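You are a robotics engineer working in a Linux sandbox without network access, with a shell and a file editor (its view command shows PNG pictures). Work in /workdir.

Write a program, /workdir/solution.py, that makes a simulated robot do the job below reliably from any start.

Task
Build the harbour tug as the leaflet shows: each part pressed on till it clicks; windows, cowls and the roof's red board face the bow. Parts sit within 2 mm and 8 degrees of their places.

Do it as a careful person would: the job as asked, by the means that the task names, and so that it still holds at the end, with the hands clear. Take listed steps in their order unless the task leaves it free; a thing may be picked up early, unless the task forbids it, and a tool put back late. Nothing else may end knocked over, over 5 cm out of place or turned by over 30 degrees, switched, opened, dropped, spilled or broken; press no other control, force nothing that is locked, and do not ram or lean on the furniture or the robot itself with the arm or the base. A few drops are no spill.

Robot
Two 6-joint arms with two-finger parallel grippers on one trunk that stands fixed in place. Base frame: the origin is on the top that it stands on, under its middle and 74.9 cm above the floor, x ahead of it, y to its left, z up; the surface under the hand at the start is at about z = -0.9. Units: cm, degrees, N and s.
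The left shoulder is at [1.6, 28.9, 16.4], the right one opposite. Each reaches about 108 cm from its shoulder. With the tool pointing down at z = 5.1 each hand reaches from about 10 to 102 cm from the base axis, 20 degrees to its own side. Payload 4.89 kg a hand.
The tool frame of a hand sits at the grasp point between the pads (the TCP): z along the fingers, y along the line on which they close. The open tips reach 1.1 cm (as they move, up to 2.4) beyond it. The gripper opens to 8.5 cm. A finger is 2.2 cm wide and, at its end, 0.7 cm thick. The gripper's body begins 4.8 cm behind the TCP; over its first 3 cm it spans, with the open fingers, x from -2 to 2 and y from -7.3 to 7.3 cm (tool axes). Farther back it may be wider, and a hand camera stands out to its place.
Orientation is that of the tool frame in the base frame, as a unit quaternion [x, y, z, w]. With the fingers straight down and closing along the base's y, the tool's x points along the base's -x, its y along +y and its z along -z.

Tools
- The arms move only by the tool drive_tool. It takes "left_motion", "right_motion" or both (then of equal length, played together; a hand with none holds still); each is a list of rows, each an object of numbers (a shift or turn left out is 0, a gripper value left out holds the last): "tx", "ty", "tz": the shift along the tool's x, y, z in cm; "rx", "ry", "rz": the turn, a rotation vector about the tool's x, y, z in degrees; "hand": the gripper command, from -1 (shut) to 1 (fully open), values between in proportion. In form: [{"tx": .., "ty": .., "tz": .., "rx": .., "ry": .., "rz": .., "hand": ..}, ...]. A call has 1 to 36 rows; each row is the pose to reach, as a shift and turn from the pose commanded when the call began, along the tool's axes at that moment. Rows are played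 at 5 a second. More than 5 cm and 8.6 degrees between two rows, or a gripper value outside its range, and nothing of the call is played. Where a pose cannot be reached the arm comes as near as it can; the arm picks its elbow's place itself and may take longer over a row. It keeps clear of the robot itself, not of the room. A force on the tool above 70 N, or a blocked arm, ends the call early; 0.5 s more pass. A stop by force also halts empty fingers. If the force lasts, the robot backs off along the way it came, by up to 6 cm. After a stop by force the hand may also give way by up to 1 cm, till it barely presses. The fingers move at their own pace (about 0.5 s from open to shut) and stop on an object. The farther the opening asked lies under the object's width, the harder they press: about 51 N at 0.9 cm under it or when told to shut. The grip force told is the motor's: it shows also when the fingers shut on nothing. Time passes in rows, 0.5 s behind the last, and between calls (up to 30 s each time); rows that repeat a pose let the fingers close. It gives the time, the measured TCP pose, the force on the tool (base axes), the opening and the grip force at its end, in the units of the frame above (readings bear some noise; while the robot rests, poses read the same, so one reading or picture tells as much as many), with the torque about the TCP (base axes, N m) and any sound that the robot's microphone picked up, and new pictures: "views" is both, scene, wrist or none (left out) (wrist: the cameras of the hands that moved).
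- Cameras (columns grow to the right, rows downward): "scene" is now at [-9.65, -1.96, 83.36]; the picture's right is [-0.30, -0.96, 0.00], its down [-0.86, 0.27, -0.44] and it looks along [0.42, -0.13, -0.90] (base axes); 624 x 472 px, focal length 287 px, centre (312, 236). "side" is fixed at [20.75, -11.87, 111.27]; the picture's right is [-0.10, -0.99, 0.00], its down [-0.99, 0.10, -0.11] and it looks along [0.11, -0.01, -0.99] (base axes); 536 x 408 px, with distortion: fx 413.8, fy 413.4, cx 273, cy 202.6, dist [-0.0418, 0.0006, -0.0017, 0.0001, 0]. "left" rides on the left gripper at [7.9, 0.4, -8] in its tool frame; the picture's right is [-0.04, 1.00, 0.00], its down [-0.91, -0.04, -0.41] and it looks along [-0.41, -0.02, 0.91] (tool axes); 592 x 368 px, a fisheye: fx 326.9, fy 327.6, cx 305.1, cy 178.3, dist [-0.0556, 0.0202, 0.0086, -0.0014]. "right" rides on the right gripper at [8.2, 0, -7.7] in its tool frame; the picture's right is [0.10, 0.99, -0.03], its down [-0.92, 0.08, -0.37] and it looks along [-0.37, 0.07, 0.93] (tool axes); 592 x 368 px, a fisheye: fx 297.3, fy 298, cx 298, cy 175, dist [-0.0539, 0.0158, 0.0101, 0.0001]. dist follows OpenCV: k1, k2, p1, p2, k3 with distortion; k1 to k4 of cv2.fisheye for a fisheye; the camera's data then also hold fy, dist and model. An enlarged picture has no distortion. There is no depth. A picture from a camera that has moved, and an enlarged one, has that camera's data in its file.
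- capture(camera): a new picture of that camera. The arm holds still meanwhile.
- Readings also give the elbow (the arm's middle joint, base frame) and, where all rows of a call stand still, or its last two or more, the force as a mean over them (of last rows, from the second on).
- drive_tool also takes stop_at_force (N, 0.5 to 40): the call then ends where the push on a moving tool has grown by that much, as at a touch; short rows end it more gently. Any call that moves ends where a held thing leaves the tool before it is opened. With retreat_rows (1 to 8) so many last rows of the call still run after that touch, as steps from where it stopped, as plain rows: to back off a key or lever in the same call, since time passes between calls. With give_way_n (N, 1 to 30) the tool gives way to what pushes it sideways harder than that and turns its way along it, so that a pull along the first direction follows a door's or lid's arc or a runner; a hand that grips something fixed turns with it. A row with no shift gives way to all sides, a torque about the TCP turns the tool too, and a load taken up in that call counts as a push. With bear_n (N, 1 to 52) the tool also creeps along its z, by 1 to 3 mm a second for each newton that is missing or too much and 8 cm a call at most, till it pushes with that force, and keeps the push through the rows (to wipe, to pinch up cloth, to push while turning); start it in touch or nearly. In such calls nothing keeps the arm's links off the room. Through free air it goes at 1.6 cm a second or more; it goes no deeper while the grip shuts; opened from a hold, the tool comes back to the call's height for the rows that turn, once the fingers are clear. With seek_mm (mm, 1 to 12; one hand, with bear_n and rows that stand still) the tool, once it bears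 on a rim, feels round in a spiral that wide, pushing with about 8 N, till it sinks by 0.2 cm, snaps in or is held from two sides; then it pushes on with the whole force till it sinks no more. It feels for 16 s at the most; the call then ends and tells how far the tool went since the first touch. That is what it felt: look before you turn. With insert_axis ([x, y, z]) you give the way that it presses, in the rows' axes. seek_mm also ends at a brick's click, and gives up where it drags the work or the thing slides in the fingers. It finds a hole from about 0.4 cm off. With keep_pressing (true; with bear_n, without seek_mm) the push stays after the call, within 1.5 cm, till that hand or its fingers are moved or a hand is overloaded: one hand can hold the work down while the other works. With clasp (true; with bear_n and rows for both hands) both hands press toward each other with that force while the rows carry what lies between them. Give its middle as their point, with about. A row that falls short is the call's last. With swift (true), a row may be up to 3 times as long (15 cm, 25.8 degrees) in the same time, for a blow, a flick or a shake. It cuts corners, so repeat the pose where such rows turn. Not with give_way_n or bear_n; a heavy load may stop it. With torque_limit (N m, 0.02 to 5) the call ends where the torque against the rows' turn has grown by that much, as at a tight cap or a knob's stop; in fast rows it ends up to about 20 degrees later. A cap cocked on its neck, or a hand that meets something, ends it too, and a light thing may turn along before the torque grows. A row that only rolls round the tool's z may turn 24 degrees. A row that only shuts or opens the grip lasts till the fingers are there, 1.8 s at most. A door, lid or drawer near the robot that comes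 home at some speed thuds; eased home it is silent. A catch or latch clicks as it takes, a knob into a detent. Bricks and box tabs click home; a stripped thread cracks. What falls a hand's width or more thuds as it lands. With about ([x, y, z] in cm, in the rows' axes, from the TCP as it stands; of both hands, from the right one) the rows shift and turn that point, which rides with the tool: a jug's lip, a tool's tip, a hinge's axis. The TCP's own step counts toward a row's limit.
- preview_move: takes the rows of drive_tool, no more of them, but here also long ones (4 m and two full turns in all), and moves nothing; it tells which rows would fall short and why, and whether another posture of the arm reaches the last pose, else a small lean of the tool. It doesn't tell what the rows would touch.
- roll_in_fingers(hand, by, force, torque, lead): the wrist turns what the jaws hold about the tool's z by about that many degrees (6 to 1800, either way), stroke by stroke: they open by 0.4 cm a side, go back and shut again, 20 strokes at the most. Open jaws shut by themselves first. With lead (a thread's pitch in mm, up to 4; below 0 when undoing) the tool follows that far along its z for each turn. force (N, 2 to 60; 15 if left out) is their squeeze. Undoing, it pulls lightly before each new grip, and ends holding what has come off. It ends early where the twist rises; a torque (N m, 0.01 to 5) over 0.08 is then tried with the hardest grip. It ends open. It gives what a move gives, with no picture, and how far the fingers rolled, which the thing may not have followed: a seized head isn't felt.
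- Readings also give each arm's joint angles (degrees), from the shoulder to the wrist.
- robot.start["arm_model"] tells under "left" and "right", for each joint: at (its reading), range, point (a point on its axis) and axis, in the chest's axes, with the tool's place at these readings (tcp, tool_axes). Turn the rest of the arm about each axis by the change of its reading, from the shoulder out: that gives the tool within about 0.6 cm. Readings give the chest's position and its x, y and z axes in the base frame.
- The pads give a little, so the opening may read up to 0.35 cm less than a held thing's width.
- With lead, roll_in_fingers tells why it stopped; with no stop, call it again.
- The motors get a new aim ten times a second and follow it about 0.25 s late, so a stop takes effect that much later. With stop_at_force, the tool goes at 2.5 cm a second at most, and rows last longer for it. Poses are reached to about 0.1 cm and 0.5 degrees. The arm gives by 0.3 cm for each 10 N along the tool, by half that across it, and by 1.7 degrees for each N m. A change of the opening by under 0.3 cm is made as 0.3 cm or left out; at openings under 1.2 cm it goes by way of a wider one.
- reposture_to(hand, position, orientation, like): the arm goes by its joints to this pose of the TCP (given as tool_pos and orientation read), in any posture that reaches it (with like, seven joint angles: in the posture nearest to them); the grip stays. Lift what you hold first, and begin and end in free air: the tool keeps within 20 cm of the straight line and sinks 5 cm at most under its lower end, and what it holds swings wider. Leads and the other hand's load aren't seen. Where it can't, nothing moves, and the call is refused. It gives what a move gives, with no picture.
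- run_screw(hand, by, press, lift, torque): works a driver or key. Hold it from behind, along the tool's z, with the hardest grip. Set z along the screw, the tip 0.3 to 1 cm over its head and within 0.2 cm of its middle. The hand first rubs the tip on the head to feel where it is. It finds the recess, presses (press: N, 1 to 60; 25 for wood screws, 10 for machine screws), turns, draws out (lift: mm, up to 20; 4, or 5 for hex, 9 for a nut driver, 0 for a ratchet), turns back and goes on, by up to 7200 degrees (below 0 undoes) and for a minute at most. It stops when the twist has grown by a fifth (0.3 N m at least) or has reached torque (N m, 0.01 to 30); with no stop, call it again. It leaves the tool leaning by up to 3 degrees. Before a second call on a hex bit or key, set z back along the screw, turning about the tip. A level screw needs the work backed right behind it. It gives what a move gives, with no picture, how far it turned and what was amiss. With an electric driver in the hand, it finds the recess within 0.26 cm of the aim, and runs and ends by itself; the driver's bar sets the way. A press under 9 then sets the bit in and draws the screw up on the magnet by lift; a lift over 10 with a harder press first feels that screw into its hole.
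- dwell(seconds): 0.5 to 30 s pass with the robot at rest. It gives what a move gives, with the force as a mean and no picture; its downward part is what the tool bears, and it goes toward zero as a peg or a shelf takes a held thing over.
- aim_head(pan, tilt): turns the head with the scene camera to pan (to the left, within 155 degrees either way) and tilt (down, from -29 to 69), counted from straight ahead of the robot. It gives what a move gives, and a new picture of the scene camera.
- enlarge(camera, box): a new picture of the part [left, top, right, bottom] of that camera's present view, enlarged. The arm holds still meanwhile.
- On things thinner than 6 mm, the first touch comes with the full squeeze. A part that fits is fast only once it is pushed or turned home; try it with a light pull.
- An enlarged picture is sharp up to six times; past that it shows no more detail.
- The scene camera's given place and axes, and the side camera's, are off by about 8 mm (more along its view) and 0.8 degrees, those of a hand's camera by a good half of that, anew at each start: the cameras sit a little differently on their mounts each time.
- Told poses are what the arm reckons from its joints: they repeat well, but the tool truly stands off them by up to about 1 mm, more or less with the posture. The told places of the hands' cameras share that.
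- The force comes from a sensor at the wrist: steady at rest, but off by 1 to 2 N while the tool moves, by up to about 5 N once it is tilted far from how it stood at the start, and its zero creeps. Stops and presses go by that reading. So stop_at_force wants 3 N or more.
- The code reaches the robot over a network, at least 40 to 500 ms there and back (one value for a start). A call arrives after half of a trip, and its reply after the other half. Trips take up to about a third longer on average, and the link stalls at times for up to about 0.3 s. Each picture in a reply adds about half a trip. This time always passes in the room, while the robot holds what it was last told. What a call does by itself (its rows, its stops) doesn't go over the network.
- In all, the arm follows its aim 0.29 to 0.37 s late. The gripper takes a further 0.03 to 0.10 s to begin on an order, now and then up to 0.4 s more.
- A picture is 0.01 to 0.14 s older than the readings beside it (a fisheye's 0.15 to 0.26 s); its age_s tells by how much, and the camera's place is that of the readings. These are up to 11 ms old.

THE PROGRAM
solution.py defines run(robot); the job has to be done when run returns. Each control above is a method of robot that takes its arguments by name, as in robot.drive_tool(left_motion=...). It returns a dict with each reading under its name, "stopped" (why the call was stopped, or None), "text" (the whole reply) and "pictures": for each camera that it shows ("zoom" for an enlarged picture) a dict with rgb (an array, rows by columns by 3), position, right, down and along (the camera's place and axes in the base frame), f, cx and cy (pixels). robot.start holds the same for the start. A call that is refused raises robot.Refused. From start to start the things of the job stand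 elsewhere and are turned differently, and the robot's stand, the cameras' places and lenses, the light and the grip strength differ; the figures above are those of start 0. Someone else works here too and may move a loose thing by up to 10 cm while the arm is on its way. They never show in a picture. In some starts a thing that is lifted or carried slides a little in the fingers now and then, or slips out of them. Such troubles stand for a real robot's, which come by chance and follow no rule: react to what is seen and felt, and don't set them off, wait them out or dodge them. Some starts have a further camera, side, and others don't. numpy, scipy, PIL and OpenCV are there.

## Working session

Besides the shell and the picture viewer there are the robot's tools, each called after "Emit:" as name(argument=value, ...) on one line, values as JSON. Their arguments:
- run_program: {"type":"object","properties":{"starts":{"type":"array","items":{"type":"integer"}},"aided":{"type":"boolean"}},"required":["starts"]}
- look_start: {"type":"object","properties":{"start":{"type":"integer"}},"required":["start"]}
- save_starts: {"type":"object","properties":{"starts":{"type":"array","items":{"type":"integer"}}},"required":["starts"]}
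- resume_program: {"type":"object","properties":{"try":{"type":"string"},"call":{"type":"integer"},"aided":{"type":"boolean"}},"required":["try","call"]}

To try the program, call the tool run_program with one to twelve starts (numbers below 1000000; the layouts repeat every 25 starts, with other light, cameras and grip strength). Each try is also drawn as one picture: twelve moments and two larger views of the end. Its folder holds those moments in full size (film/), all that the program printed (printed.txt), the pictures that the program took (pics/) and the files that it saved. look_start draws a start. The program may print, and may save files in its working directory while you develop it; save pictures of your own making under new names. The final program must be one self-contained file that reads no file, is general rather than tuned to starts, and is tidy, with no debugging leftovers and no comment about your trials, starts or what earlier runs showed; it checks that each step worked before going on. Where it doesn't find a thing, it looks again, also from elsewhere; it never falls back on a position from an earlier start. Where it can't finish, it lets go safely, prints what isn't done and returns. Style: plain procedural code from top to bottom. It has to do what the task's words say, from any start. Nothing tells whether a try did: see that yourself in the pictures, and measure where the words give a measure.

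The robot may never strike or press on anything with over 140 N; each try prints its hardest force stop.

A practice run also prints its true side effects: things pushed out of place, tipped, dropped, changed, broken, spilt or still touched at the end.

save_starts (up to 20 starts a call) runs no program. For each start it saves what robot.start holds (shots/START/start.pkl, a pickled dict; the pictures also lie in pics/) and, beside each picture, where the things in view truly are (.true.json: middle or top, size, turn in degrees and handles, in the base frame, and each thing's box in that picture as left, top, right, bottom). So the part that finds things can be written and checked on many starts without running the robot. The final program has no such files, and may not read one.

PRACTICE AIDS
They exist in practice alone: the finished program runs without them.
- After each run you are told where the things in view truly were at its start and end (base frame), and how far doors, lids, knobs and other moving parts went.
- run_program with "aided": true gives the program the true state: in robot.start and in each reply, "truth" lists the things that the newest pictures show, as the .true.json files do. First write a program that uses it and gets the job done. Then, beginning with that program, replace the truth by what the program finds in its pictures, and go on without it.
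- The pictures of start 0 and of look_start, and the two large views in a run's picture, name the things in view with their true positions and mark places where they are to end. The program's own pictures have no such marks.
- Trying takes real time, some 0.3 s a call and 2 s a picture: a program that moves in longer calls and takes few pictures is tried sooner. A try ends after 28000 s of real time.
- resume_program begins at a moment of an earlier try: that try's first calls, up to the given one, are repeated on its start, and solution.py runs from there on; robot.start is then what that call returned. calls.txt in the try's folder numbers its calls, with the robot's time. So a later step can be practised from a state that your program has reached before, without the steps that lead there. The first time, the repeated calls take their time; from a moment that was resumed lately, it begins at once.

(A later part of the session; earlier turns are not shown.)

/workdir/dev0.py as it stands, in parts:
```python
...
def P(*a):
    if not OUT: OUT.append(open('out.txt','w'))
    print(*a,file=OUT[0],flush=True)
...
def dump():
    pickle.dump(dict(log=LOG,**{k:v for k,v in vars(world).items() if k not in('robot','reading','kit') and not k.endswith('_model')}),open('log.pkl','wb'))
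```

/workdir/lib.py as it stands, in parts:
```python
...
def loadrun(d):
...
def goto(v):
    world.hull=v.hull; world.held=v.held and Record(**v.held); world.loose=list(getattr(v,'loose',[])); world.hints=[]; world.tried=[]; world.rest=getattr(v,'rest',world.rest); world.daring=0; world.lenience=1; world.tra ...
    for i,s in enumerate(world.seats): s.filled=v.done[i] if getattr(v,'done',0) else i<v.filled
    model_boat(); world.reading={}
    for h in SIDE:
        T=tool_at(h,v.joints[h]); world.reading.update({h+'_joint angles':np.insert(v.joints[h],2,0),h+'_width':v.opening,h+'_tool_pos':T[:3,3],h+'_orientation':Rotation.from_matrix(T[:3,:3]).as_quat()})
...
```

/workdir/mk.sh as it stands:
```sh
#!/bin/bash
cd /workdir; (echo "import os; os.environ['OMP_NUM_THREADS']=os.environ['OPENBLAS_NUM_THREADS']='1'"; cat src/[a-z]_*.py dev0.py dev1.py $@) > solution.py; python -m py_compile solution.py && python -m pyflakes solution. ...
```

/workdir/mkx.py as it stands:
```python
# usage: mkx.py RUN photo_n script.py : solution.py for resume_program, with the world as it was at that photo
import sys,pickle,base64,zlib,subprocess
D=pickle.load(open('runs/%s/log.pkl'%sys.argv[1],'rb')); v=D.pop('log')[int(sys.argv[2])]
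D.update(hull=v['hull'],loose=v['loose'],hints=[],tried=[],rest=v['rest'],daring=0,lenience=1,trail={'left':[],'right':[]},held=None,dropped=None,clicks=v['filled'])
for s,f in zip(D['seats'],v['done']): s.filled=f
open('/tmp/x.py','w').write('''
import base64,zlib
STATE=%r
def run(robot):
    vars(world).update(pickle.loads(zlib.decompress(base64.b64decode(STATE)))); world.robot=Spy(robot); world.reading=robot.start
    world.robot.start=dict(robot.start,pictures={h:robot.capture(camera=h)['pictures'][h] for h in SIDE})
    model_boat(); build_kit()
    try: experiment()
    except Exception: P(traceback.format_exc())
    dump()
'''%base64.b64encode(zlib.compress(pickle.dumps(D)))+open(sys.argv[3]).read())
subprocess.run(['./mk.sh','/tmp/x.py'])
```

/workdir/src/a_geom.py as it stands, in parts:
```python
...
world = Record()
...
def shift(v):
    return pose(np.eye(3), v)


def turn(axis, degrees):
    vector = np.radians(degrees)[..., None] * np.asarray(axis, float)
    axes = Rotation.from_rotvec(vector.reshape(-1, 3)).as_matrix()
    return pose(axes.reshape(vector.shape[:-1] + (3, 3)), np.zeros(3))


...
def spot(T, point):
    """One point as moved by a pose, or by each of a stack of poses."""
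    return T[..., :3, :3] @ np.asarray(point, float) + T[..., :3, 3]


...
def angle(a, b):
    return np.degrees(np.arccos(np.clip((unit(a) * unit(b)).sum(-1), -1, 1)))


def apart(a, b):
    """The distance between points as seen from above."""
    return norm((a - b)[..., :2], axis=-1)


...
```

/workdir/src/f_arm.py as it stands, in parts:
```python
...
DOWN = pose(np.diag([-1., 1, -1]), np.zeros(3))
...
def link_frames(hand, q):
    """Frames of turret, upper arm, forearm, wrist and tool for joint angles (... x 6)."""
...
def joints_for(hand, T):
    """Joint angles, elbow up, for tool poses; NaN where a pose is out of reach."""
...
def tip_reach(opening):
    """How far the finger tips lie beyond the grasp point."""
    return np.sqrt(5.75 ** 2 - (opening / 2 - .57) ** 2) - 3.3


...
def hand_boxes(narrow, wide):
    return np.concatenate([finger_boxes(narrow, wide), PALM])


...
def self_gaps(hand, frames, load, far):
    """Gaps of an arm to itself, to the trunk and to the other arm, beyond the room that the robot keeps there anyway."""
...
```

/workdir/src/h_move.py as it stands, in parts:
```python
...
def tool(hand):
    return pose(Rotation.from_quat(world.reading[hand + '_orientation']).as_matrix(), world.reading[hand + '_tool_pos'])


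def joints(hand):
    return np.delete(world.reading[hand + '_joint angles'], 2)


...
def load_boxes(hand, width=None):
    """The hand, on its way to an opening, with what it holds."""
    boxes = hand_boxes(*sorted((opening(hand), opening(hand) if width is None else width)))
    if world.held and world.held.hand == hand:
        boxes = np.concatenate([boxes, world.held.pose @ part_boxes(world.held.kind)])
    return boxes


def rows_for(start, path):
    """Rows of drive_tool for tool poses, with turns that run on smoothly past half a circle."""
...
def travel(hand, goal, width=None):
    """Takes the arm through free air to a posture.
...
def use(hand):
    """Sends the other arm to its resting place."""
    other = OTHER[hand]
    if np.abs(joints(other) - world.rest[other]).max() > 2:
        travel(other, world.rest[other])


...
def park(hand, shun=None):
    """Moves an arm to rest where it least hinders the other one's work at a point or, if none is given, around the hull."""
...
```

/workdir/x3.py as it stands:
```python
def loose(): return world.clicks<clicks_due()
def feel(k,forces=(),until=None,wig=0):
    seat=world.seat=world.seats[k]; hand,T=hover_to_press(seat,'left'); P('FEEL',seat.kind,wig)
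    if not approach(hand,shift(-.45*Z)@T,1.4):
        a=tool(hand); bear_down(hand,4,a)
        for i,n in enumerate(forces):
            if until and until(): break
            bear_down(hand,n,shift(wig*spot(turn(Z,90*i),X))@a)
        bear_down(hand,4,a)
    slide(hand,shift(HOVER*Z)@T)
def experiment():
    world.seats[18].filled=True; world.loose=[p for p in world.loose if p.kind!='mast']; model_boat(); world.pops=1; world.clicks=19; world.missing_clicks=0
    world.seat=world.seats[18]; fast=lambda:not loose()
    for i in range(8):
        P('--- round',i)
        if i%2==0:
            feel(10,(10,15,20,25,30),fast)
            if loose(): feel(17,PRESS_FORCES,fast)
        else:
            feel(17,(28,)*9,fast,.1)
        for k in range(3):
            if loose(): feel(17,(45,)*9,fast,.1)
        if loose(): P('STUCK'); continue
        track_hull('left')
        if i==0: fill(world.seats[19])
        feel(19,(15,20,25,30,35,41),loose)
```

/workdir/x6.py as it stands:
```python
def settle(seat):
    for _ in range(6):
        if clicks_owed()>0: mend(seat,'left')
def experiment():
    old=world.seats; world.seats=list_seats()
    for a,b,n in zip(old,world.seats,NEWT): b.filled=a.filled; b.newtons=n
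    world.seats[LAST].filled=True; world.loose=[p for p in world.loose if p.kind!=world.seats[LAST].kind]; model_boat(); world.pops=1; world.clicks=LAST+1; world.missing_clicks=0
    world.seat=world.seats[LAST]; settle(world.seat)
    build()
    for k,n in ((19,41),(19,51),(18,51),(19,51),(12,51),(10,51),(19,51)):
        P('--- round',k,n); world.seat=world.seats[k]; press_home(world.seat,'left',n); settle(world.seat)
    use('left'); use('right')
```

View /workdir/pics/a.png

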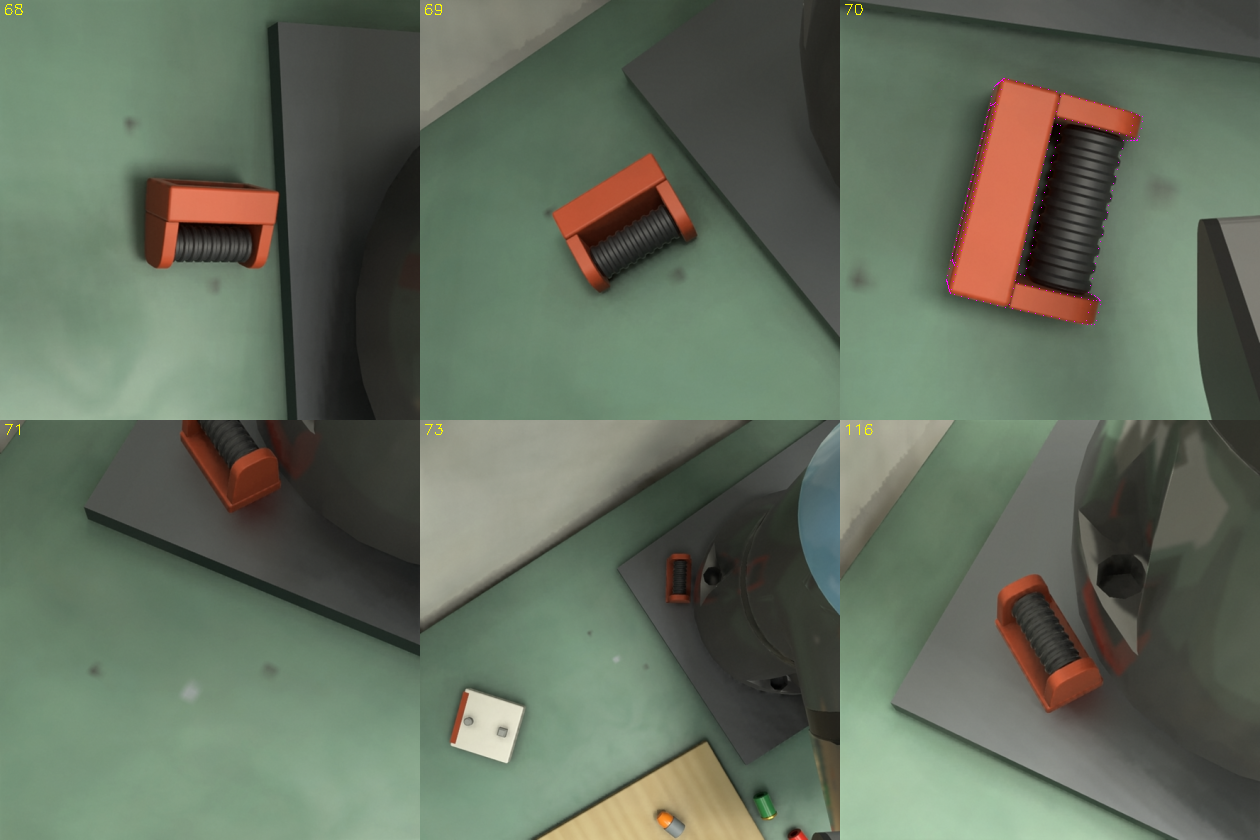

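```bash
cd /workdir && export OMP_NUM_THREADS=1; sed -n '/SEAT 13/,/SEAT 14/p' runs/043_start171/out.txt | grep "PLAN\|TROUBLE\|INSPECT\|PARK\|take_hold<" | cut -c1-200 | head -40; echo; sed -n '/SEAT 10/,/SEAT 12/p' runs/043_start172/out.txt | grep "PLAN\|TROUBLE\|INSPECT\|PARK\|photo.*take_hold<\|[0-9] take_hold" | cut -c1-200 | head -50
```

```text
INSPECT green light [ 14.93 -34.92  -0.51] -> [('green light', array([ 14.92, -34.85,  -0.38]), np.float64(0.86), 0.42)]
PLAN fit none green light [ 14.92 -34.85  -0.38] [0.99 0.17 0.02]
PLAN detour none green light [ 14.92 -34.85  -0.38] [0.99 0.17 0.02]
PLAN detour green light [ 14.92 -34.85  -0.38] up [0.99 0.17 0.02] r 38/37 c1.8 play 1.8 slant 0.8 w 1.25 from [ 15.51 -33.5    1.73] to [ 27.42 -33.92   3.04]
 #540 1153.9 travel<take_hold<pick_up r 1 [14.69, -25.05, 5.5] F [3.6, 0.9, -0.4] w 3.04
photo 116 take_hold<pick_up<relay right [ 14.92 -34.85  -0.38] [ 18.96 -23.69   3.94] [ 27. -12. 153. 111. 113. 146.] cpu 132
 #545 1164.0 approach<take_hold<pick_up r 10 [15.53, -33.46, 1.77] F [2.5, 0.9, -0.6] w 3.04
 #546 1165.2 take_hold<pick_up<relay r 2 [15.55, -33.45, 1.8] F [3.4, 1.1, 1.1] w 1.27
!! TROUBLE drive the green light slipped out of the fingers
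INSPECT green light [ 14.15 -39.09  -0.39] -> [('green light', array([ 14.2 , -39.04,  -0.29]), np.float64(0.69), 0.27)]
PLAN fit none green light [ 14.2  -39.04  -0.29] [0.99 0.11 0.03]
PLAN detour none green light [ 14.2  -39.04  -0.29] [0.99 0.11 0.03]
PLAN detour none green light [ 14.2  -39.04  -0.29] [0.99 0.11 0.03]
PARK right [ 14.2  -39.04  -0.29] [ 12.01  -8.68 101.91  93.24  90.    12.01]
PLAN detour none green light [ 14.2  -39.04  -0.29] [0.99 0.11 0.03]
PLAN detour none green light [ 14.2  -39.04  -0.29] [0.99 0.11 0.03]
PARK right None [-21.9  -46.02 120.8   74.79  90.   -21.9 ]
!! TROUBLE relay there is no way to grasp the green light
INSPECT green light [ 14.2  -39.04  -0.29] -> []
INSPECT green light [ 14.15 -39.1   -0.43] -> []
INSPECT green light [ 14.01 -39.08  -0.43] -> [('green light', array([ 14.19, -39.09,  -0.31]), np.float64(0.81), 0.41)]
PLAN fit none green light [ 14.19 -39.09  -0.31] [0.72 0.69 0.05]
PLAN detour none green light [ 14.19 -39.09  -0.31] [0.72 0.69 0.05]
PLAN detour none green light [ 14.19 -39.09  -0.31] [0.72 0.69 0.05]
PARK right [ 14.19 -39.09  -0.31] [ 12.01  -8.68 101.91  93.24  90.    12.01]
PLAN detour none green light [ 14.19 -39.09  -0.31] [0.72 0.69 0.05]
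PLAN detour none green light [ 14.19 -39.09  -0.31] [0.72 0.69 0.05]
PARK right None [-21.9  -46.02 120.8   74.79  90.   -21.9 ]
!! TROUBLE relay there is no way to grasp the green light
INSPECT green light [ 14.19 -39.09  -0.31] -> []
INSPECT green light [ 14.14 -39.08  -0.49] -> []
INSPECT green light [ 14.14 -39.13  -0.4 ] -> [('green light', array([ 14.18, -39.12,  -0.37]), np.float64(0.83), 0.36)]
INSPECT green light [ 14.18 -39.12  -0.37] -> [('green light', array([ 14.18, -39.12,  -0.38]), np.float64(0.78), 0.28)]
PLAN fit none green light [ 14.18 -39.12  -0.38] [0.98 0.17 0.05]
PLAN detour none green light [ 14.18 -39.12  -0.38] [0.98 0.17 0.05]
PLAN detour green light [ 14.18 -39.12  -0.38] up [0.98 0.17 0.05] r 55/53 c4.0 play 1.8 slant 0.8 w 1.25 from [ 16.37 -38.16   1.33] to [ 24.14 -20.55   2.4 ]
 #612 1351.5 travel<take_hold<pick_up r 10 [17.24, -37.75, 2.35] F [1.6, 1.4, 0.1] w 3.04
photo 138 take_hold<pick_up<relay right [ 14.18 -39.12  -0.38] [ 18.82 -37.82  11.96] [ -2.   6. 146. 100. 111. -16.] cpu 218
 #614 1354.5 approach<take_hold<pick_up r 10 [16.37, -38.22, 1.32] F [1.7, 1.2, 0.5] w 3.04
 #615 1355.8 take_hold<pick_up<relay r 2 [16.42, -38.21, 1.34] F [4.7, 2.7, 0.1] w 1.2

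INSPECT cowl [41.99 23.93  0.21] -> [('cowl', array([41.96, 23.75,  1.03]), np.float64(0.84), 0.51)]
PLAN fit cowl [41.96 23.75  1.03] up [ 1. -0. -0.] l 60/29v c1.6 play 1.2 slant 0.0 w 1.18 from [42.54 22.8   3.13] to [31.7  -9.53  9.84]
photo 98 take_hold<pick_up<fill left [41.96 23.75  1.03] [44.04 19.81 19.11] [ 25.  32.  97.  73. 119. -18.] cpu 130
 #465 1065.7 take_hold<pick_up<fill l 2 [42.54, 22.85, 3.12] F [0.2, -3.6, 0.1] w 1.2
INSPECT cowl [ 6.47 29.84  0.29] -> [('cowl', array([ 6.45, 29.9 ,  0.22]), np.float64(0.89), 0.67)]
PLAN fit none cowl [ 6.45 29.9   0.22] [ 1.   -0.02 -0.01]
PLAN detour none cowl [ 6.45 29.9   0.22] [ 1.   -0.02 -0.01]
PLAN detour cowl [ 6.45 29.9   0.22] up [ 1.   -0.02 -0.01] l 60/59 c5.5 play 1.8 slant 0.8 w 1.18 from [ 3.56 28.32  2.5 ] to [36.24 21.45  3.53]
photo 103 take_hold<pick_up<relay left [ 6.45 29.9   0.22] [ 0.86 24.56 14.46] [108.   8. 147. 104. 128. -43.] cpu 141
 #495 1134.9 take_hold<pick_up<relay l 2 [3.55, 28.32, 2.4] F [0.1, -2.0, -0.5] w 0.0
!! TROUBLE pick_up the fingers did not close on the cowl
INSPECT cowl [ 6.48 29.92  0.17] -> [('cowl', array([ 6.85, 29.86,  0.17]), np.float64(0.84), 0.68)]
PLAN fit none cowl [ 6.85 29.86  0.17] [ 1.   -0.02 -0.01]
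PLAN detour none cowl [ 6.85 29.86  0.17] [ 1.   -0.02 -0.01]
PLAN detour cowl [ 6.85 29.86  0.17] up [ 1.   -0.02 -0.01] l 60/59 c34.8 play 1.8 slant 0.8 w 1.18 from [ 4.05 28.08  2.41] to [14.01 -7.65  2.63]
photo 106 take_hold<pick_up<relay left [ 6.85 29.86  0.17] [ 1.34 23.98 14.18] [106.  10. 145. 103. 128. -41.] cpu 156
 #512 1184.8 take_hold<pick_up<relay l 2 [4.12, 28.15, 2.4] F [0.6, -1.8, -0.5] w 0.0
!! TROUBLE pick_up the fingers did not close on the cowl
INSPECT cowl [ 6.91 29.95  0.13] -> [('cowl', array([ 7.51, 29.8 ,  0.24]), np.float64(0.83), 0.59)]
INSPECT cowl [ 7.51 29.8   0.24] -> [('cowl', array([ 7.51, 29.81,  0.19]), np.float64(0.84), 0.73)]
PLAN fit none cowl [ 7.51 29.81  0.19] [ 1.   -0.   -0.02]
PLAN detour none cowl [ 7.51 29.81  0.19] [ 1.   -0.   -0.02]
PLAN detour none cowl [ 7.51 29.81  0.19] [ 1.   -0.   -0.02]
PARK left [ 7.51 29.81  0.19] [ 29.06 -25.87  75.18  49.31  90.    29.06]
PLAN detour none cowl [ 7.51 29.81  0.19] [ 1.   -0.   -0.02]
PLAN detour none cowl [ 7.51 29.81  0.19] [ 1.   -0.   -0.02]
PARK left None [-23.   -17.12 108.31  91.19  90.   -23.  ]
!! TROUBLE relay there is no way to grasp the cowl
INSPECT cowl [ 7.51 29.81  0.19] -> [('cowl', array([ 7.51, 29.81,  0.17]), np.float64(0.82), 0.76)]
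PLAN fit none cowl [ 7.51 29.81  0.17] [ 1.   -0.01 -0.02]
PLAN detour none cowl [ 7.51 29.81  0.17] [ 1.   -0.01 -0.02]
PLAN detour cowl [ 7.51 29.81  0.17] up [ 1.   -0.01 -0.02] l 61/29v c1.5 play 1.8 slant 0.8 w 1.18 from [ 8.52 29.24  2.25] to [12.44 21.62  2.61]
photo 113 take_hold<pick_up<relay left [ 7.51 29.81  0.17] [13.44 26.29 15.66] [ 22.   8. 142.  88.  95.  -2.] cpu 194
 #544 1277.4 take_hold<pick_up<relay l 2 [8.52, 29.21, 2.21] F [0.2, -2.3, 3.5] w 1.24
INSPECT cowl [13.91 23.13  1.66] -> [('cowl', array([13.74, 22.87,  1.41]), np.float64(0.81), 0.5)]
PLAN fit cowl [13.74 22.87  1.41] up [-0.01 -0.    1.  ] l 22/22 c-1.5 play 1.2 slant 0.0 w 1.18 from [14.05 22.44  2.71] to [28.87 -7.43 10.05]
photo 116 take_hold<pick_up<fill left [13.74 22.87  1.41] [11.19 25.78 18.28] [ 37. -19. 145. 105.  96. -15.] cpu 196
 #561 1315.3 take_hold<pick_up<fill l 2 [14.04, 22.46, 2.76] F [-0.2, -1.1, 0.6] w 1.2
```

```bash
cd /workdir && cat src/f_arm.py; grep -h PREVIEW runs/04[13]*/out.txt | cut -c1-260 | sed -E 's/[0-9.]+/N/g' | sort | uniq -c | sort -rn | head -8; grep -h PREVIEW runs/043*/out.txt | head -3
```

```text
# ---------------------------------------------------------------- the arms and what is in their way
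# A box is a pose whose three axes are stretched to its half sizes.

SIDE = {'left': 1, 'right': -1}
OTHER = {'left': 'right', 'right': 'left'}
DOWN = pose(np.diag([-1., 1, -1]), np.zeros(3))
BASE_X, BASE_Y, SHOULDER_Z = 6., 42., 16.4
UPPER_ARM, FOREARM, WRIST_ASIDE, WRIST_AHEAD, HAND = 42.5, 39.2, 13.4, 10., 24.2
JOINT_RANGE = np.array([(-120, 120), (-85, 105), (14, 160), (-60, 265), (12, 166), (-171, 171)])
EMPTY, FULL_OPENING, PAD_HALF, PAD_LENGTH = .15, 8.53, 1.1, 3.75


def chain(link, start, end, count, radius):
    return [(link, *point, radius) for point in np.linspace(start, end, count)]


# Balls that cover the left arm: link, middle in the link's frame, radius.
BALLS = np.array(chain(0, (0, 0, -13), (0, 0, -13), 1, 8.2) + chain(0, (0, 0, -8), (0, 0, 2), 3, 6.4)
                 + chain(0, (0, -6, 0), (0, -15.5, 0), 3, 6.6) + chain(1, (0, -13.8, 6), (0, -13.8, 37), 7, 5.3)
                 + chain(2, (0, -15.5, 0), (0, -.7, 0), 4, 6.6) + chain(2, (0, -.7, 6), (0, -.7, 34), 7, 4.4)
                 + chain(3, (0, 1.5, 0), (0, -9, 0), 4, 4.5) + chain(3, (-2.5, -13.4, 0), (6, -13.4, 0), 3, 4.5)
                 + chain(4, (0, 0, -26.5), (0, 0, -13), 5, 4.3))
MOVING_BALLS, LOWER_BALLS, WRIST_BALLS = range(7, len(BALLS)), slice(0, 18), slice(29, None)


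def link_frames(hand, q):
    """Frames of turret, upper arm, forearm, wrist and tool for joint angles (... x 6)."""
    m, q = SIDE[hand], np.moveaxis(np.asarray(q, float), -1, 0)
    turret = shift((BASE_X, m * BASE_Y, SHOULDER_Z)) @ turn(Z, -m * q[0])
    upper = turret @ turn(Y, q[1])
    fore = upper @ shift(UPPER_ARM * Z) @ turn(Y, q[2])
    wrist = fore @ shift(FOREARM * Z) @ turn(Y, -q[3])
    tool = (wrist @ shift((WRIST_AHEAD, -m * WRIST_ASIDE, 0)) @ turn(X, m * (q[4] - 90)) @ turn(Z, m * q[5])
            @ DOWN @ shift(HAND * Z))
    return np.stack([turret, upper, fore, wrist, tool], -3)


def tool_at(hand, q):
    return link_frames(hand, q)[..., 4, :, :]


def joints_for(hand, T):
    """Joint angles, elbow up, for tool poses; NaN where a pose is out of reach."""
    m = SIDE[hand]
    x, y, z = np.moveaxis(spot(T, -HAND * Z) - (BASE_X, m * BASE_Y, SHOULDER_Z), -1, 0)
    out = np.sqrt(np.maximum(x * x + y * y - WRIST_ASIDE ** 2, 0))
    heading = np.degrees(np.arctan2(y, x) + np.arctan2(m * WRIST_ASIDE, out))
    R = turn(Z, -heading) @ T @ DOWN
    pitch, roll = np.arctan2(R[..., 0, 2], R[..., 2, 2]), np.arctan2(R[..., 1, 0], R[..., 1, 1])
    lean = -np.arcsin(np.clip(R[..., 1, 2], -1, 1))
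    u, v = out - WRIST_AHEAD * np.cos(pitch), z + WRIST_AHEAD * np.sin(pitch)
    elbow = np.arccos(np.clip((u * u + v * v - UPPER_ARM ** 2 - FOREARM ** 2) / (2 * UPPER_ARM * FOREARM), -1, 1))
    shoulder = np.arctan2(u, v) - np.arctan2(FOREARM * np.sin(elbow), UPPER_ARM + FOREARM * np.cos(elbow))
    q = np.stack([-m * heading, *np.degrees([shoulder, elbow, shoulder + elbow - pitch, np.pi / 2 + m * lean, m * roll])], -1)
    fine = ((q >= JOINT_RANGE[:, 0]) & (q <= JOINT_RANGE[:, 1])).all(-1) & (out > 12)
    return np.where(fine[..., None], q, np.nan)


def ball_middles(hand, frames):
    links = frames[..., BALLS[:, 0].astype(int), :3, :]
    return np.einsum('...bij,bj->...bi', links, np.c_[BALLS[:, 1:4] * (1, SIDE[hand], 1), np.ones(len(BALLS))])


def box(low, high):
    low, high = np.asarray(low, float), np.asarray(high, float)
    return pose(np.eye(3) * np.abs(high - low)[..., None] / 2, (low + high) / 2)


def bar(start, end, side, half_side, half_other):
    """A box between two points."""
    along = np.subtract(end, start) / 2
    return pose(np.c_[along, side * half_side, unit(np.cross(along, side)) * half_other], start + along)


def grown(boxes, margin):
    out = boxes.copy()
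    out[..., :3, :3] *= 1 + margin / norm(boxes[..., :3, :3], axis=-2, keepdims=True)
    return out


def tip_reach(opening):
    """How far the finger tips lie beyond the grasp point."""
    return np.sqrt(5.75 ** 2 - (opening / 2 - .57) ** 2) - 3.3


def finger_boxes(narrow, wide):
    """The room that the fingers take up between two openings."""
    a, b, near, far = narrow / 2, wide / 2, tip_reach(wide), tip_reach(narrow)
    finger = np.array([box((-PAD_HALF, a, near - PAD_LENGTH), (PAD_HALF, b + .78, far)),
                       box((-.8, a + .7, near - PAD_LENGTH), (.8, b + 1.35, far - .6)),
                       bar((0, b + .9, near - 1.25), (0, b + 2.7, near - 4.6), X, 1.1, .55),
                       box((-1.5, a + .05, near - 6), (1.5, b + 2.9, far - 3.6)),
                       bar((0, b + 2.2, near - 5), (0, 6.2, -8), X, 2, 1.1)])
    return np.concatenate([finger, turn(Z, 180) @ finger])


PALM = np.array([box((-2.2, -4, -10), (2.2, 4, -4.6)), box((-2.2, -7.5, -9.7), (2.2, 7.5, -6.5)),
                 box((-6, -3.2, -12.5), (3.9, 3.2, -7.4)), box((3.5, -2.1, -12.5), (10.4, 2.3, -7))])


def hand_boxes(narrow, wide):
    return np.concatenate([finger_boxes(narrow, wide), PALM])


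def point_gaps(points, boxes):
    """Distances from points (... x 3) to each of the boxes."""
    half = norm(boxes[:, :3, :3], axis=1)
    axes = boxes[:, :3, :3] / half[:, None]
    local = points @ axes.transpose(1, 0, 2).reshape(3, -1) - np.einsum('bi,bij->bj', boxes[:, :3, 3], axes).ravel()
    return norm(np.maximum(np.abs(local.reshape(points.shape[:-1] + half.shape)) - half, 0), axis=-1)


def near_boxes(points, radius, boxes):
    """Those of the boxes that may lie within a radius of any of the points."""
    low, high = points.min(0) - radius, points.max(0) + radius
    span = np.abs(boxes[:, :3, :3]).sum(2)
    return boxes[((boxes[:, :3, 3] + span > low) & (boxes[:, :3, 3] - span < high)).all(1)]


def box_gaps(T, boxes, fixed, far):
    """For each of the poses T, the gap (up to far) between boxes that ride on it and fixed boxes."""
    gaps = np.full(len(T), float(far))
    for own in boxes:
        live = np.flatnonzero(gaps > -1)
        if not len(live):
            break
        moved, radius = T[live] @ own, norm(own[:3, :3]) + far
        near = near_boxes(moved[:, :3, 3], radius, fixed)
        i, j = np.nonzero(point_gaps(moved[:, :3, 3], near) < radius)
        a, b = moved[i, :3, :3].swapaxes(1, 2), near[j, :3, :3].swapaxes(1, 2)
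        axes = unit(np.concatenate([a, b, np.cross(a[:, :, None], b[:, None]).reshape(-1, 9, 3)], 1))
        spans = np.abs(axes @ np.concatenate([a, b, (moved[i] - near[j])[:, None, :3, 3]], 1).swapaxes(1, 2))
        apart = np.where(norm(axes, axis=2) > .5, spans[..., 6] - spans[..., :6].sum(2), -np.inf)
        np.minimum.at(gaps, live[i], apart.max(1))
    return gaps


def ball_gaps(middles, fixed, far):
    """For each posture, the gap (up to far) between the arm's balls and fixed boxes."""
    gaps = np.full(len(middles), float(far))
    for b in MOVING_BALLS:
        near = near_boxes(middles[:, b], BALLS[b, 4] + far + 1, fixed)
        gaps = np.minimum(gaps, point_gaps(middles[:, b], near).min(1, initial=99) - BALLS[b, 4] - 1)
    return gaps


def self_gaps(hand, frames, load, far):
    """Gaps of an arm to itself, to the trunk and to the other arm, beyond the room that the robot keeps there anyway."""
    resting = link_frames(OTHER[hand], world.rest[OTHER[hand]])
    middles, others, radii = ball_middles(hand, frames), ball_middles(OTHER[hand], resting), BALLS[:, 4]
    boxes = np.concatenate([grown(TRUNK, -1.5), resting[4] @ grown(hand_boxes(0, FULL_OPENING), 3)])
    gaps = np.minimum(box_gaps(frames[:, 4], load, boxes, far), ball_gaps(middles, boxes, far))
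    for b in MOVING_BALLS:
        gaps = np.minimum(gaps, (cdist(middles[:, b], others) - radii).min(1) - radii[b] - 3)
    apart = norm(middles[:, WRIST_BALLS, None] - middles[:, None, LOWER_BALLS], axis=3) - radii[LOWER_BALLS]
    gaps = np.minimum(gaps, (apart.min(2) - radii[WRIST_BALLS]).min(1) - 2.3)
    balls = np.concatenate([middles[:, :25], np.broadcast_to(others, middles.shape)], 1)
    local = (balls - frames[:, 4, None, :3, 3]) @ frames[:, 4, :3, :3]
    reach = np.r_[radii[:25], radii] + 1.7
    i, j = np.nonzero(norm(local + 4 * Z, axis=2) < reach + 16 + far)
    np.minimum.at(gaps, i, point_gaps(local[i, j], load).min(1) - reach[j])
    foot = np.array([BASE_X, SIDE[hand] * BASE_Y, 4.9])
    gaps = np.minimum(gaps, norm(frames[:, 3, :3, 3] - foot, axis=1) - 17.1)
    return np.minimum(gaps, point_gaps(spot(inv(frames[:, 4]), foot), load).min(1) - 10.6)


      1  PREVIEW left hand would fall short: row N, N (row N: the arm would meet the robot's body; short by N cm and N degrees; another posture of the arm reaches the last pose)
      1  PREVIEW left hand would fall short: row N (row N: the arm would meet the robot's body; short by N cm and N degrees; another posture of the arm reaches the last pose)
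```

```bash
cd /workdir && grep -l "preview_move" *.py | tr '\n' ' '; ls runs/*/*.pkl | grep -v log.pkl; for f in x3.py x4.py x5.py x6.py; do grep -q preview_move $f && { echo == $f; cut -c1-260 $f; }; done; grep -n "" runs/043_start176/calls.txt | sed -n '296,304p' | cut -c1-100
```

```text
dev0.py ex3.py solution.py x9.py runs/037_start125/res.pkl
296:296 639.1 s preview_move
297:297 642.0 s drive_tool
298:298 642.0 s enlarge
299:299 659.1 s drive_tool
300:300 659.2 s preview_move
301:301 661.8 s drive_tool
302:302 661.9 s enlarge
303:303 666.2 s drive_tool
304:304 667.5 s drive_tool
```

```bash
cd /workdir && cut -c1-300 x9.py; grep -l "res.pkl" *.py; cut -c1-300 $(grep -l "res.pkl" t*.py | tail -1)
```

```text
def experiment():
    import re
    hand='right'; use(hand); travel(hand,joints_for(hand,shift((40,-35,22))@DOWN),3.); load=load_boxes(hand); q0=joints(hand); res=[]
    rg=np.random.default_rng(1)
    while len(res)<700:
        n=400; p=rg.uniform((5,-58,0),(50,5,14),(n,3)); b=rg.uniform(0,360,n)
        T=shift(p)@turn(Z,b)@turn(Y,rg.uniform(0,75,n))@turn(Z,rg.choice([0,180],n)+rg.normal(0,25,n))@DOWN
        q=joints_for(hand,T); q=q[np.isfinite(q[:,0])]; g=self_gaps(hand,link_frames(hand,q),load,6)
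        for a,ga in list(zip(q[(g>0)&(g<3)],g[(g>0)&(g<3)])):
            Q=q0+(1-np.linspace(1,0,31)[1:,None]**2)*(a-q0); F=link_frames(hand,Q)
            if self_gaps(hand,F,load,6).min()<ga-.3 or not (norm(joints_for(hand,F[:,4])-Q,axis=1)<1).all(): continue
            try: t=world.robot.r.preview_move(right_motion=rows_for(tool(hand),F[:,4]))['text']
            except Exception as e: P(e); continue
            m=re.search(r'row (\d+): (.*?);',t); res.append((Q[int(m[1])-1] if m else a,m and m[2],t))
    pickle.dump(res,open('res.pkl','wb'))
t44.py
t45.py
x9.py
from lib import *
V=loadrun('runs/036_start125'); world.rest=V[56].rest
res=pickle.load(open('runs/037_start125/res.pkl','rb')); load=hand_boxes(3,3)
res+=[(np.array(q,float),'run') for q in ([5,43,156,239,135,-139],[48,41,157,231,140,-130],[7,44,157,239,136,-137],[-12,-8,152,107,125,-38],[-15,-10,149,100,123,-47],[42,-6,145,96,121,-26],[34,-21,151,102,117,-41])]
Q=np.array([r[0] for r in res]); B=np.array([bool(r[1]) for r in res]); F=link_frames('right',Q)
for z,r in((-13,8.2),(-12,8.6),(-11.5,8.9),(-11,9.1),(-11,9.4)):
    BALLS[0,3:]=z,r
    G=self_gaps('right',F,load,6); m=ball_middles('right',F); d=(norm(m[:,25:29]-m[:,:1],axis=2)-4.5-r).min(1)
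    print(z,r,G[B].round(1),'free lost',(G[~B]<0).sum(),'wrist1 blocked',np.sort(d[B])[:9].round(1),'free',np.sort(d[~B])[:5].round(1))
```

```bash
cd /workdir && export OMP_NUM_THREADS=1; cat > x11.py <<'EOF'
def experiment():
    import re
    res=[]; rg=np.random.default_rng(1)
    for hand,width,count in (('right',3.,500),('right',0.,500),('left',2.,300)):
        if hand=='left': park('right',np.array([12.5,-48,.5])); use('left'); travel('left',joints_for('left',shift((28,-12,18))@DOWN),width)
        else: use(hand); travel(hand,joints_for(hand,shift((36,-38,18))@DOWN),width)
        load=load_boxes(hand); q0=joints(hand); n0=len(res); loops=0
        while len(res)<n0+count and loops<20000:
            loops+=1
            b=rg.uniform(-80,130); p=np.array([6,-42,0])+spot(turn(Z,b),(rg.uniform(7.5,10),0,rg.uniform(0,2)))
            T=shift(p)@turn(Z,b+rg.normal(0,35))@turn(Y,rg.uniform(15,75))@turn(Z,rg.choice([0,180])+rg.normal(0,35))@DOWN@shift(-2.3*Z)
            out=spot(turn(Z,b),X); P_=shift(np.arange(12,-.01,-.25)[:,None]*out)@T; q=joints_for(hand,P_)
            ok=np.isfinite(q[:,0]).cumprod()>0; q=q[ok]
            if len(q)<5: continue
            g=self_gaps(hand,link_frames(hand,q),load,6)
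            if g[0]<1 or g.min()>-.5: continue
            k=np.argmax(g<.7); q=q[max(k-1,0):k+17]
            Q=np.vstack([np.linspace(q0,q[0],19)[1:-1],q]); F=link_frames(hand,Q)
            if self_gaps(hand,F[:18],load,6).min()<.4 or not (norm(joints_for(hand,F[:,4])-Q,axis=1)<1).all(): continue
            try: t=world.robot.r.preview_move(**{hand+'_motion':rows_for(tool(hand),F[:,4])})['text']
            except Exception as e: P(e); continue
            m=re.search(r'row (\d+): (.*?);',t); res.append((hand,width,Q,int(m[1])-1 if m else None,t,dict(world.rest)))
    pickle.dump(res,open('res.pkl','wb'))
EOF
python mkx.py 043_start176 69 x11.py
```

```text
(no output)
```

Emit:
resume_program(try="043_start176", call=298)

```text
start 176: the program ran to its end; ended at 720 s after 1007 calls; force stops 0; side effects: none; picture: runs/044_start176/film.png
truly, at the start (base frame, cm): deckhouse middle [43.4, 3.4, 1.9], turned 93.0 degrees; towing winch middle [44.9, 33.6, 1.8], turned 170.0 degrees; engine hatch middle [40.1, -8.0, 1.2], turned 19.0 degrees; lifeboat middle [55.7, 34.8, 0.5], turned 158.0 degrees; anchor windlass middle [22.1, -39.7, 0.3], turned 80.0 degrees; wheelhouse middle [25.3, -20.9, 1.9], turned -117.0 degrees; wheelhouse roof middle [32.0, -47.2, 0.3], turned -52.0 degrees; signal mast middle [39.6, 37.5, 0.8], turned 32.0 degrees; roof beacon middle [23.7, -32.1, 1.0], turned -57.0 degrees; smokestack middle [22.1, 34.0, 1.8], turned -85.0 degrees; smokestack crown middle [50.4, 51.2, 0.1], turned 98.0 degrees; bollard middle [17.1, 46.2, 0.1], turned 51.0 degrees; bollard middle [47.7, 29.4, 1.0], turned 26.0 degrees; bollard middle [42.2, -28.7, 1.0], turned -126.0 degrees; life raft middle [40.8, 21.7, 1.0], turned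 -62.0 degrees; life raft middle [29.7, -38.6, 0.1], turned -58.0 degrees
truly, at the end (base frame, cm): deckhouse middle [43.4, 3.4, 1.9], turned 93.0 degrees; towing winch middle [44.9, 33.6, 1.8], turned 170.0 degrees; engine hatch middle [40.1, -8.0, 1.2], turned 19.0 degrees; lifeboat middle [55.7, 34.8, 0.5], turned 158.0 degrees; anchor windlass middle [18.8, -45.7, 0.3], turned 85.0 degrees; wheelhouse middle [25.3, -20.8, 1.9], turned -117.0 degrees; wheelhouse roof middle [32.0, -47.2, 0.3], turned -52.0 degrees; signal mast middle [39.6, 37.6, 0.8], turned 32.0 degrees; roof beacon middle [23.9, -32.0, 1.0], turned 17.0 degrees; smokestack middle [22.3, 34.0, 1.8], turned 0.0 degrees; smokestack crown middle [50.4, 51.2, 0.1], turned 98.0 degrees; bollard middle [27.2, 21.4, 5.5], turned 156.0 degrees; bollard middle [30.8, 21.3, 5.5], turned 168.0 degrees; bollard middle [27.3, -10.1, 5.5], turned -14.0 degrees; life raft middle [32.6, 7.4, 5.5], turned 87.0 degrees; life raft middle [23.9, 7.8, 5.5], turned -93.0 degrees
```

```bash
cd /workdir && export OMP_NUM_THREADS=1; tail -3 runs/044_start176/out.txt | cut -c1-200; cat > t57.py <<'EOF'
from lib import *
V=loadrun('runs/043_start176'); goto(V[69])
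res=pickle.load(open('runs/044_start176/res.pkl','rb'))
import collections,re
print(collections.Counter((r[0],r[1],r[3] is None, re.search(r'row \d+: (.*?);',r[4])[1] if r[3] is not None else '') for r in res))
print(res[0][4])
for w in (3.,0.):
    R=[r for r in res if r[1]==w and r[3] is not None]; load=hand_boxes(w,w)
    Q=np.array([r[2][r[3]] for r in R]); F=link_frames('right',Q); g=self_gaps('right',F,load,6)
    print(w,np.percentile(g,[0,1,5,25,50,75,95,99,100]))
    tip=spot(F[:,4],tip_reach(w)*Z); r=apart(tip,np.array([6,-42,0])); print(' tip radius',np.percentile(r,[0,1,5,25,50,75,95,99,100]))
    lean=angle(F[:,4,:3,2],-Z)
    for a in range(15,75,10): k=(lean>a)&(lean<a+10); print('  lean',a,k.sum(),np.percentile(r[k],[0,10,50,90]),np.percentile(g[k],[0,10,50,90,100]))
    R=[r for r in res if r[1]==w and r[3] is None]
    Q=np.array([r[2][-1] for r in R]); F=link_frames('right',Q); g=self_gaps('right',F,load,6); print(' free',np.percentile(g,[0,5,50,95,100]),np.percentile(Q[:,2],[5,50,95]))
EOF
python t57.py
```

```text
    raise NoWay('the arm has no free way')
<run_path>.NoWay: the arm has no free way
Traceback (most recent call last):
  File "/workdir/t57.py", line 3, in <module>
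    res=pickle.load(open('runs/044_start176/res.pkl','rb'))
                    ~~~~^^^^^^^^^^^^^^^^^^^^^^^^^^^^^^^^^^
FileNotFoundError: [Errno 2] No such file or directory: 'runs/044_start176/res.pkl'
```

```bash
cd /workdir && export OMP_NUM_THREADS=1; python - <<'EOF'
s=open('x11.py').read()
s=s.replace("    pickle.dump(res,open('res.pkl','wb'))","        pickle.dump(res,open('res.pkl','wb'))").replace(",('left',2.,300))",")")
open('x11.py','w').write(s)
EOF
python mkx.py 043_start176 69 x11.py
```

```text
(no output)
```

Emit:
resume_program(try="043_start176", call=298)

```text
start 176: the program ran to its end; ended at 716 s after 1005 calls; force stops 0; side effects: none; picture: runs/045_start176/film.png
truly, at the start (base frame, cm): deckhouse middle [43.4, 3.4, 1.9], turned 93.0 degrees; towing winch middle [44.9, 33.6, 1.8], turned 170.0 degrees; engine hatch middle [40.1, -8.0, 1.2], turned 19.0 degrees; lifeboat middle [55.7, 34.8, 0.5], turned 158.0 degrees; anchor windlass middle [22.1, -39.7, 0.3], turned 80.0 degrees; wheelhouse middle [25.3, -20.9, 1.9], turned -117.0 degrees; wheelhouse roof middle [32.0, -47.2, 0.3], turned -52.0 degrees; signal mast middle [39.6, 37.5, 0.8], turned 32.0 degrees; roof beacon middle [23.7, -32.1, 1.0], turned -57.0 degrees; smokestack middle [22.1, 34.0, 1.8], turned -85.0 degrees; smokestack crown middle [50.4, 51.2, 0.1], turned 98.0 degrees; bollard middle [17.1, 46.2, 0.1], turned 51.0 degrees; bollard middle [47.7, 29.4, 1.0], turned 26.0 degrees; bollard middle [42.2, -28.7, 1.0], turned -126.0 degrees; life raft middle [40.8, 21.7, 1.0], turned -62.0 degrees; life raft middle [29.7, -38.6, 0.1], turned -58.0 degrees
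truly, at the end (base frame, cm): deckhouse middle [43.4, 3.4, 1.9], turned 93.0 degrees; towing winch middle [44.9, 33.6, 1.8], turned 170.0 degrees; engine hatch middle [40.1, -8.0, 1.2], turned 19.0 degrees; lifeboat middle [55.7, 34.8, 0.5], turned 158.0 degrees; anchor windlass middle [18.8, -45.7, 0.3], turned 85.0 degrees; wheelhouse middle [25.3, -20.8, 1.9], turned -117.0 degrees; wheelhouse roof middle [32.0, -47.2, 0.3], turned -52.0 degrees; signal mast middle [39.6, 37.6, 0.8], turned 32.0 degrees; roof beacon middle [23.9, -32.0, 1.0], turned 17.0 degrees; smokestack middle [22.3, 34.0, 1.8], turned 0.0 degrees; smokestack crown middle [50.4, 51.2, 0.1], turned 98.0 degrees; bollard middle [27.2, 21.4, 5.5], turned 156.0 degrees; bollard middle [30.8, 21.3, 5.5], turned 168.0 degrees; bollard middle [27.3, -10.1, 5.5], turned -14.0 degrees; life raft middle [32.6, 7.4, 5.5], turned 87.0 degrees; life raft middle [23.9, 7.8, 5.5], turned -93.0 degrees
```

```bash
cd /workdir && export OMP_NUM_THREADS=1; sed -i 's/044_start176/045_start176/' t57.py; python t57.py
```

```text
Counter({('right', 3.0, False, "the arm would meet the robot's body"): 404, ('right', 0.0, False, "the arm would meet the robot's body"): 327, ('right', 0.0, True, ''): 173, ('right', 3.0, True, ''): 96})
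every row is in reach
3.0 [-3.423 -3.005 -2.767 -1.975 -1.442 -0.998 -0.421 -0.224  0.077]
 tip radius [ 7.446  8.021  8.822  9.978 10.889 12.913 16.879 17.978 18.999]
  lean 15 81 [11.162 12.294 14.519 17.569] [-2.95  -1.858 -0.983 -0.279  0.077]
  lean 25 74 [ 8.962 10.231 11.701 16.034] [-3.423 -2.802 -1.6   -0.8   -0.377]
  lean 35 70 [ 9.12   9.534 10.693 12.67 ] [-3.088 -2.303 -1.418 -0.914 -0.495]
  lean 45 72 [ 7.907  9.149 10.277 11.892] [-2.749 -2.39  -1.629 -0.828 -0.373]
  lean 55 66 [ 7.702  8.717 10.129 11.257] [-2.832 -2.363 -1.535 -0.752 -0.491]
  lean 65 41 [ 7.446  8.776  9.709 10.681] [-3.057 -2.69  -1.516 -0.928 -0.619]
 free [-3.576 -3.242 -1.714 -0.751 -0.463] [138.639 148.189 158.169]
0.0 [-3.423 -3.162 -2.752 -2.226 -1.72  -1.255 -0.357 -0.172 -0.008]
 tip radius [ 7.457  7.874  8.352  9.328 10.301 13.73  17.15  18.418 18.775]
  lean 15 72 [11.362 12.435 14.609 17.486] [-3.423 -2.408 -1.169 -0.311 -0.015]
  lean 25 78 [ 9.024  9.787 11.847 16.272] [-3.191 -2.452 -1.479 -0.571 -0.008]
  lean 35 63 [ 8.385  9.064  9.832 12.797] [-3.373 -2.538 -1.801 -1.195 -0.372]
  lean 45 64 [ 7.703  8.352  9.237 10.779] [-2.955 -2.472 -1.952 -1.345 -0.373]
  lean 55 36 [7.829 8.052 9.161 9.753] [-2.788 -2.599 -1.807 -1.504 -1.158]
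  lean 65 14 [7.457 7.961 9.05  9.929] [-3.162 -3.082 -1.909 -1.224 -1.041]
 free [-3.461 -3.07  -1.622 -0.804  0.201] [140.127 146.343 157.103]
```

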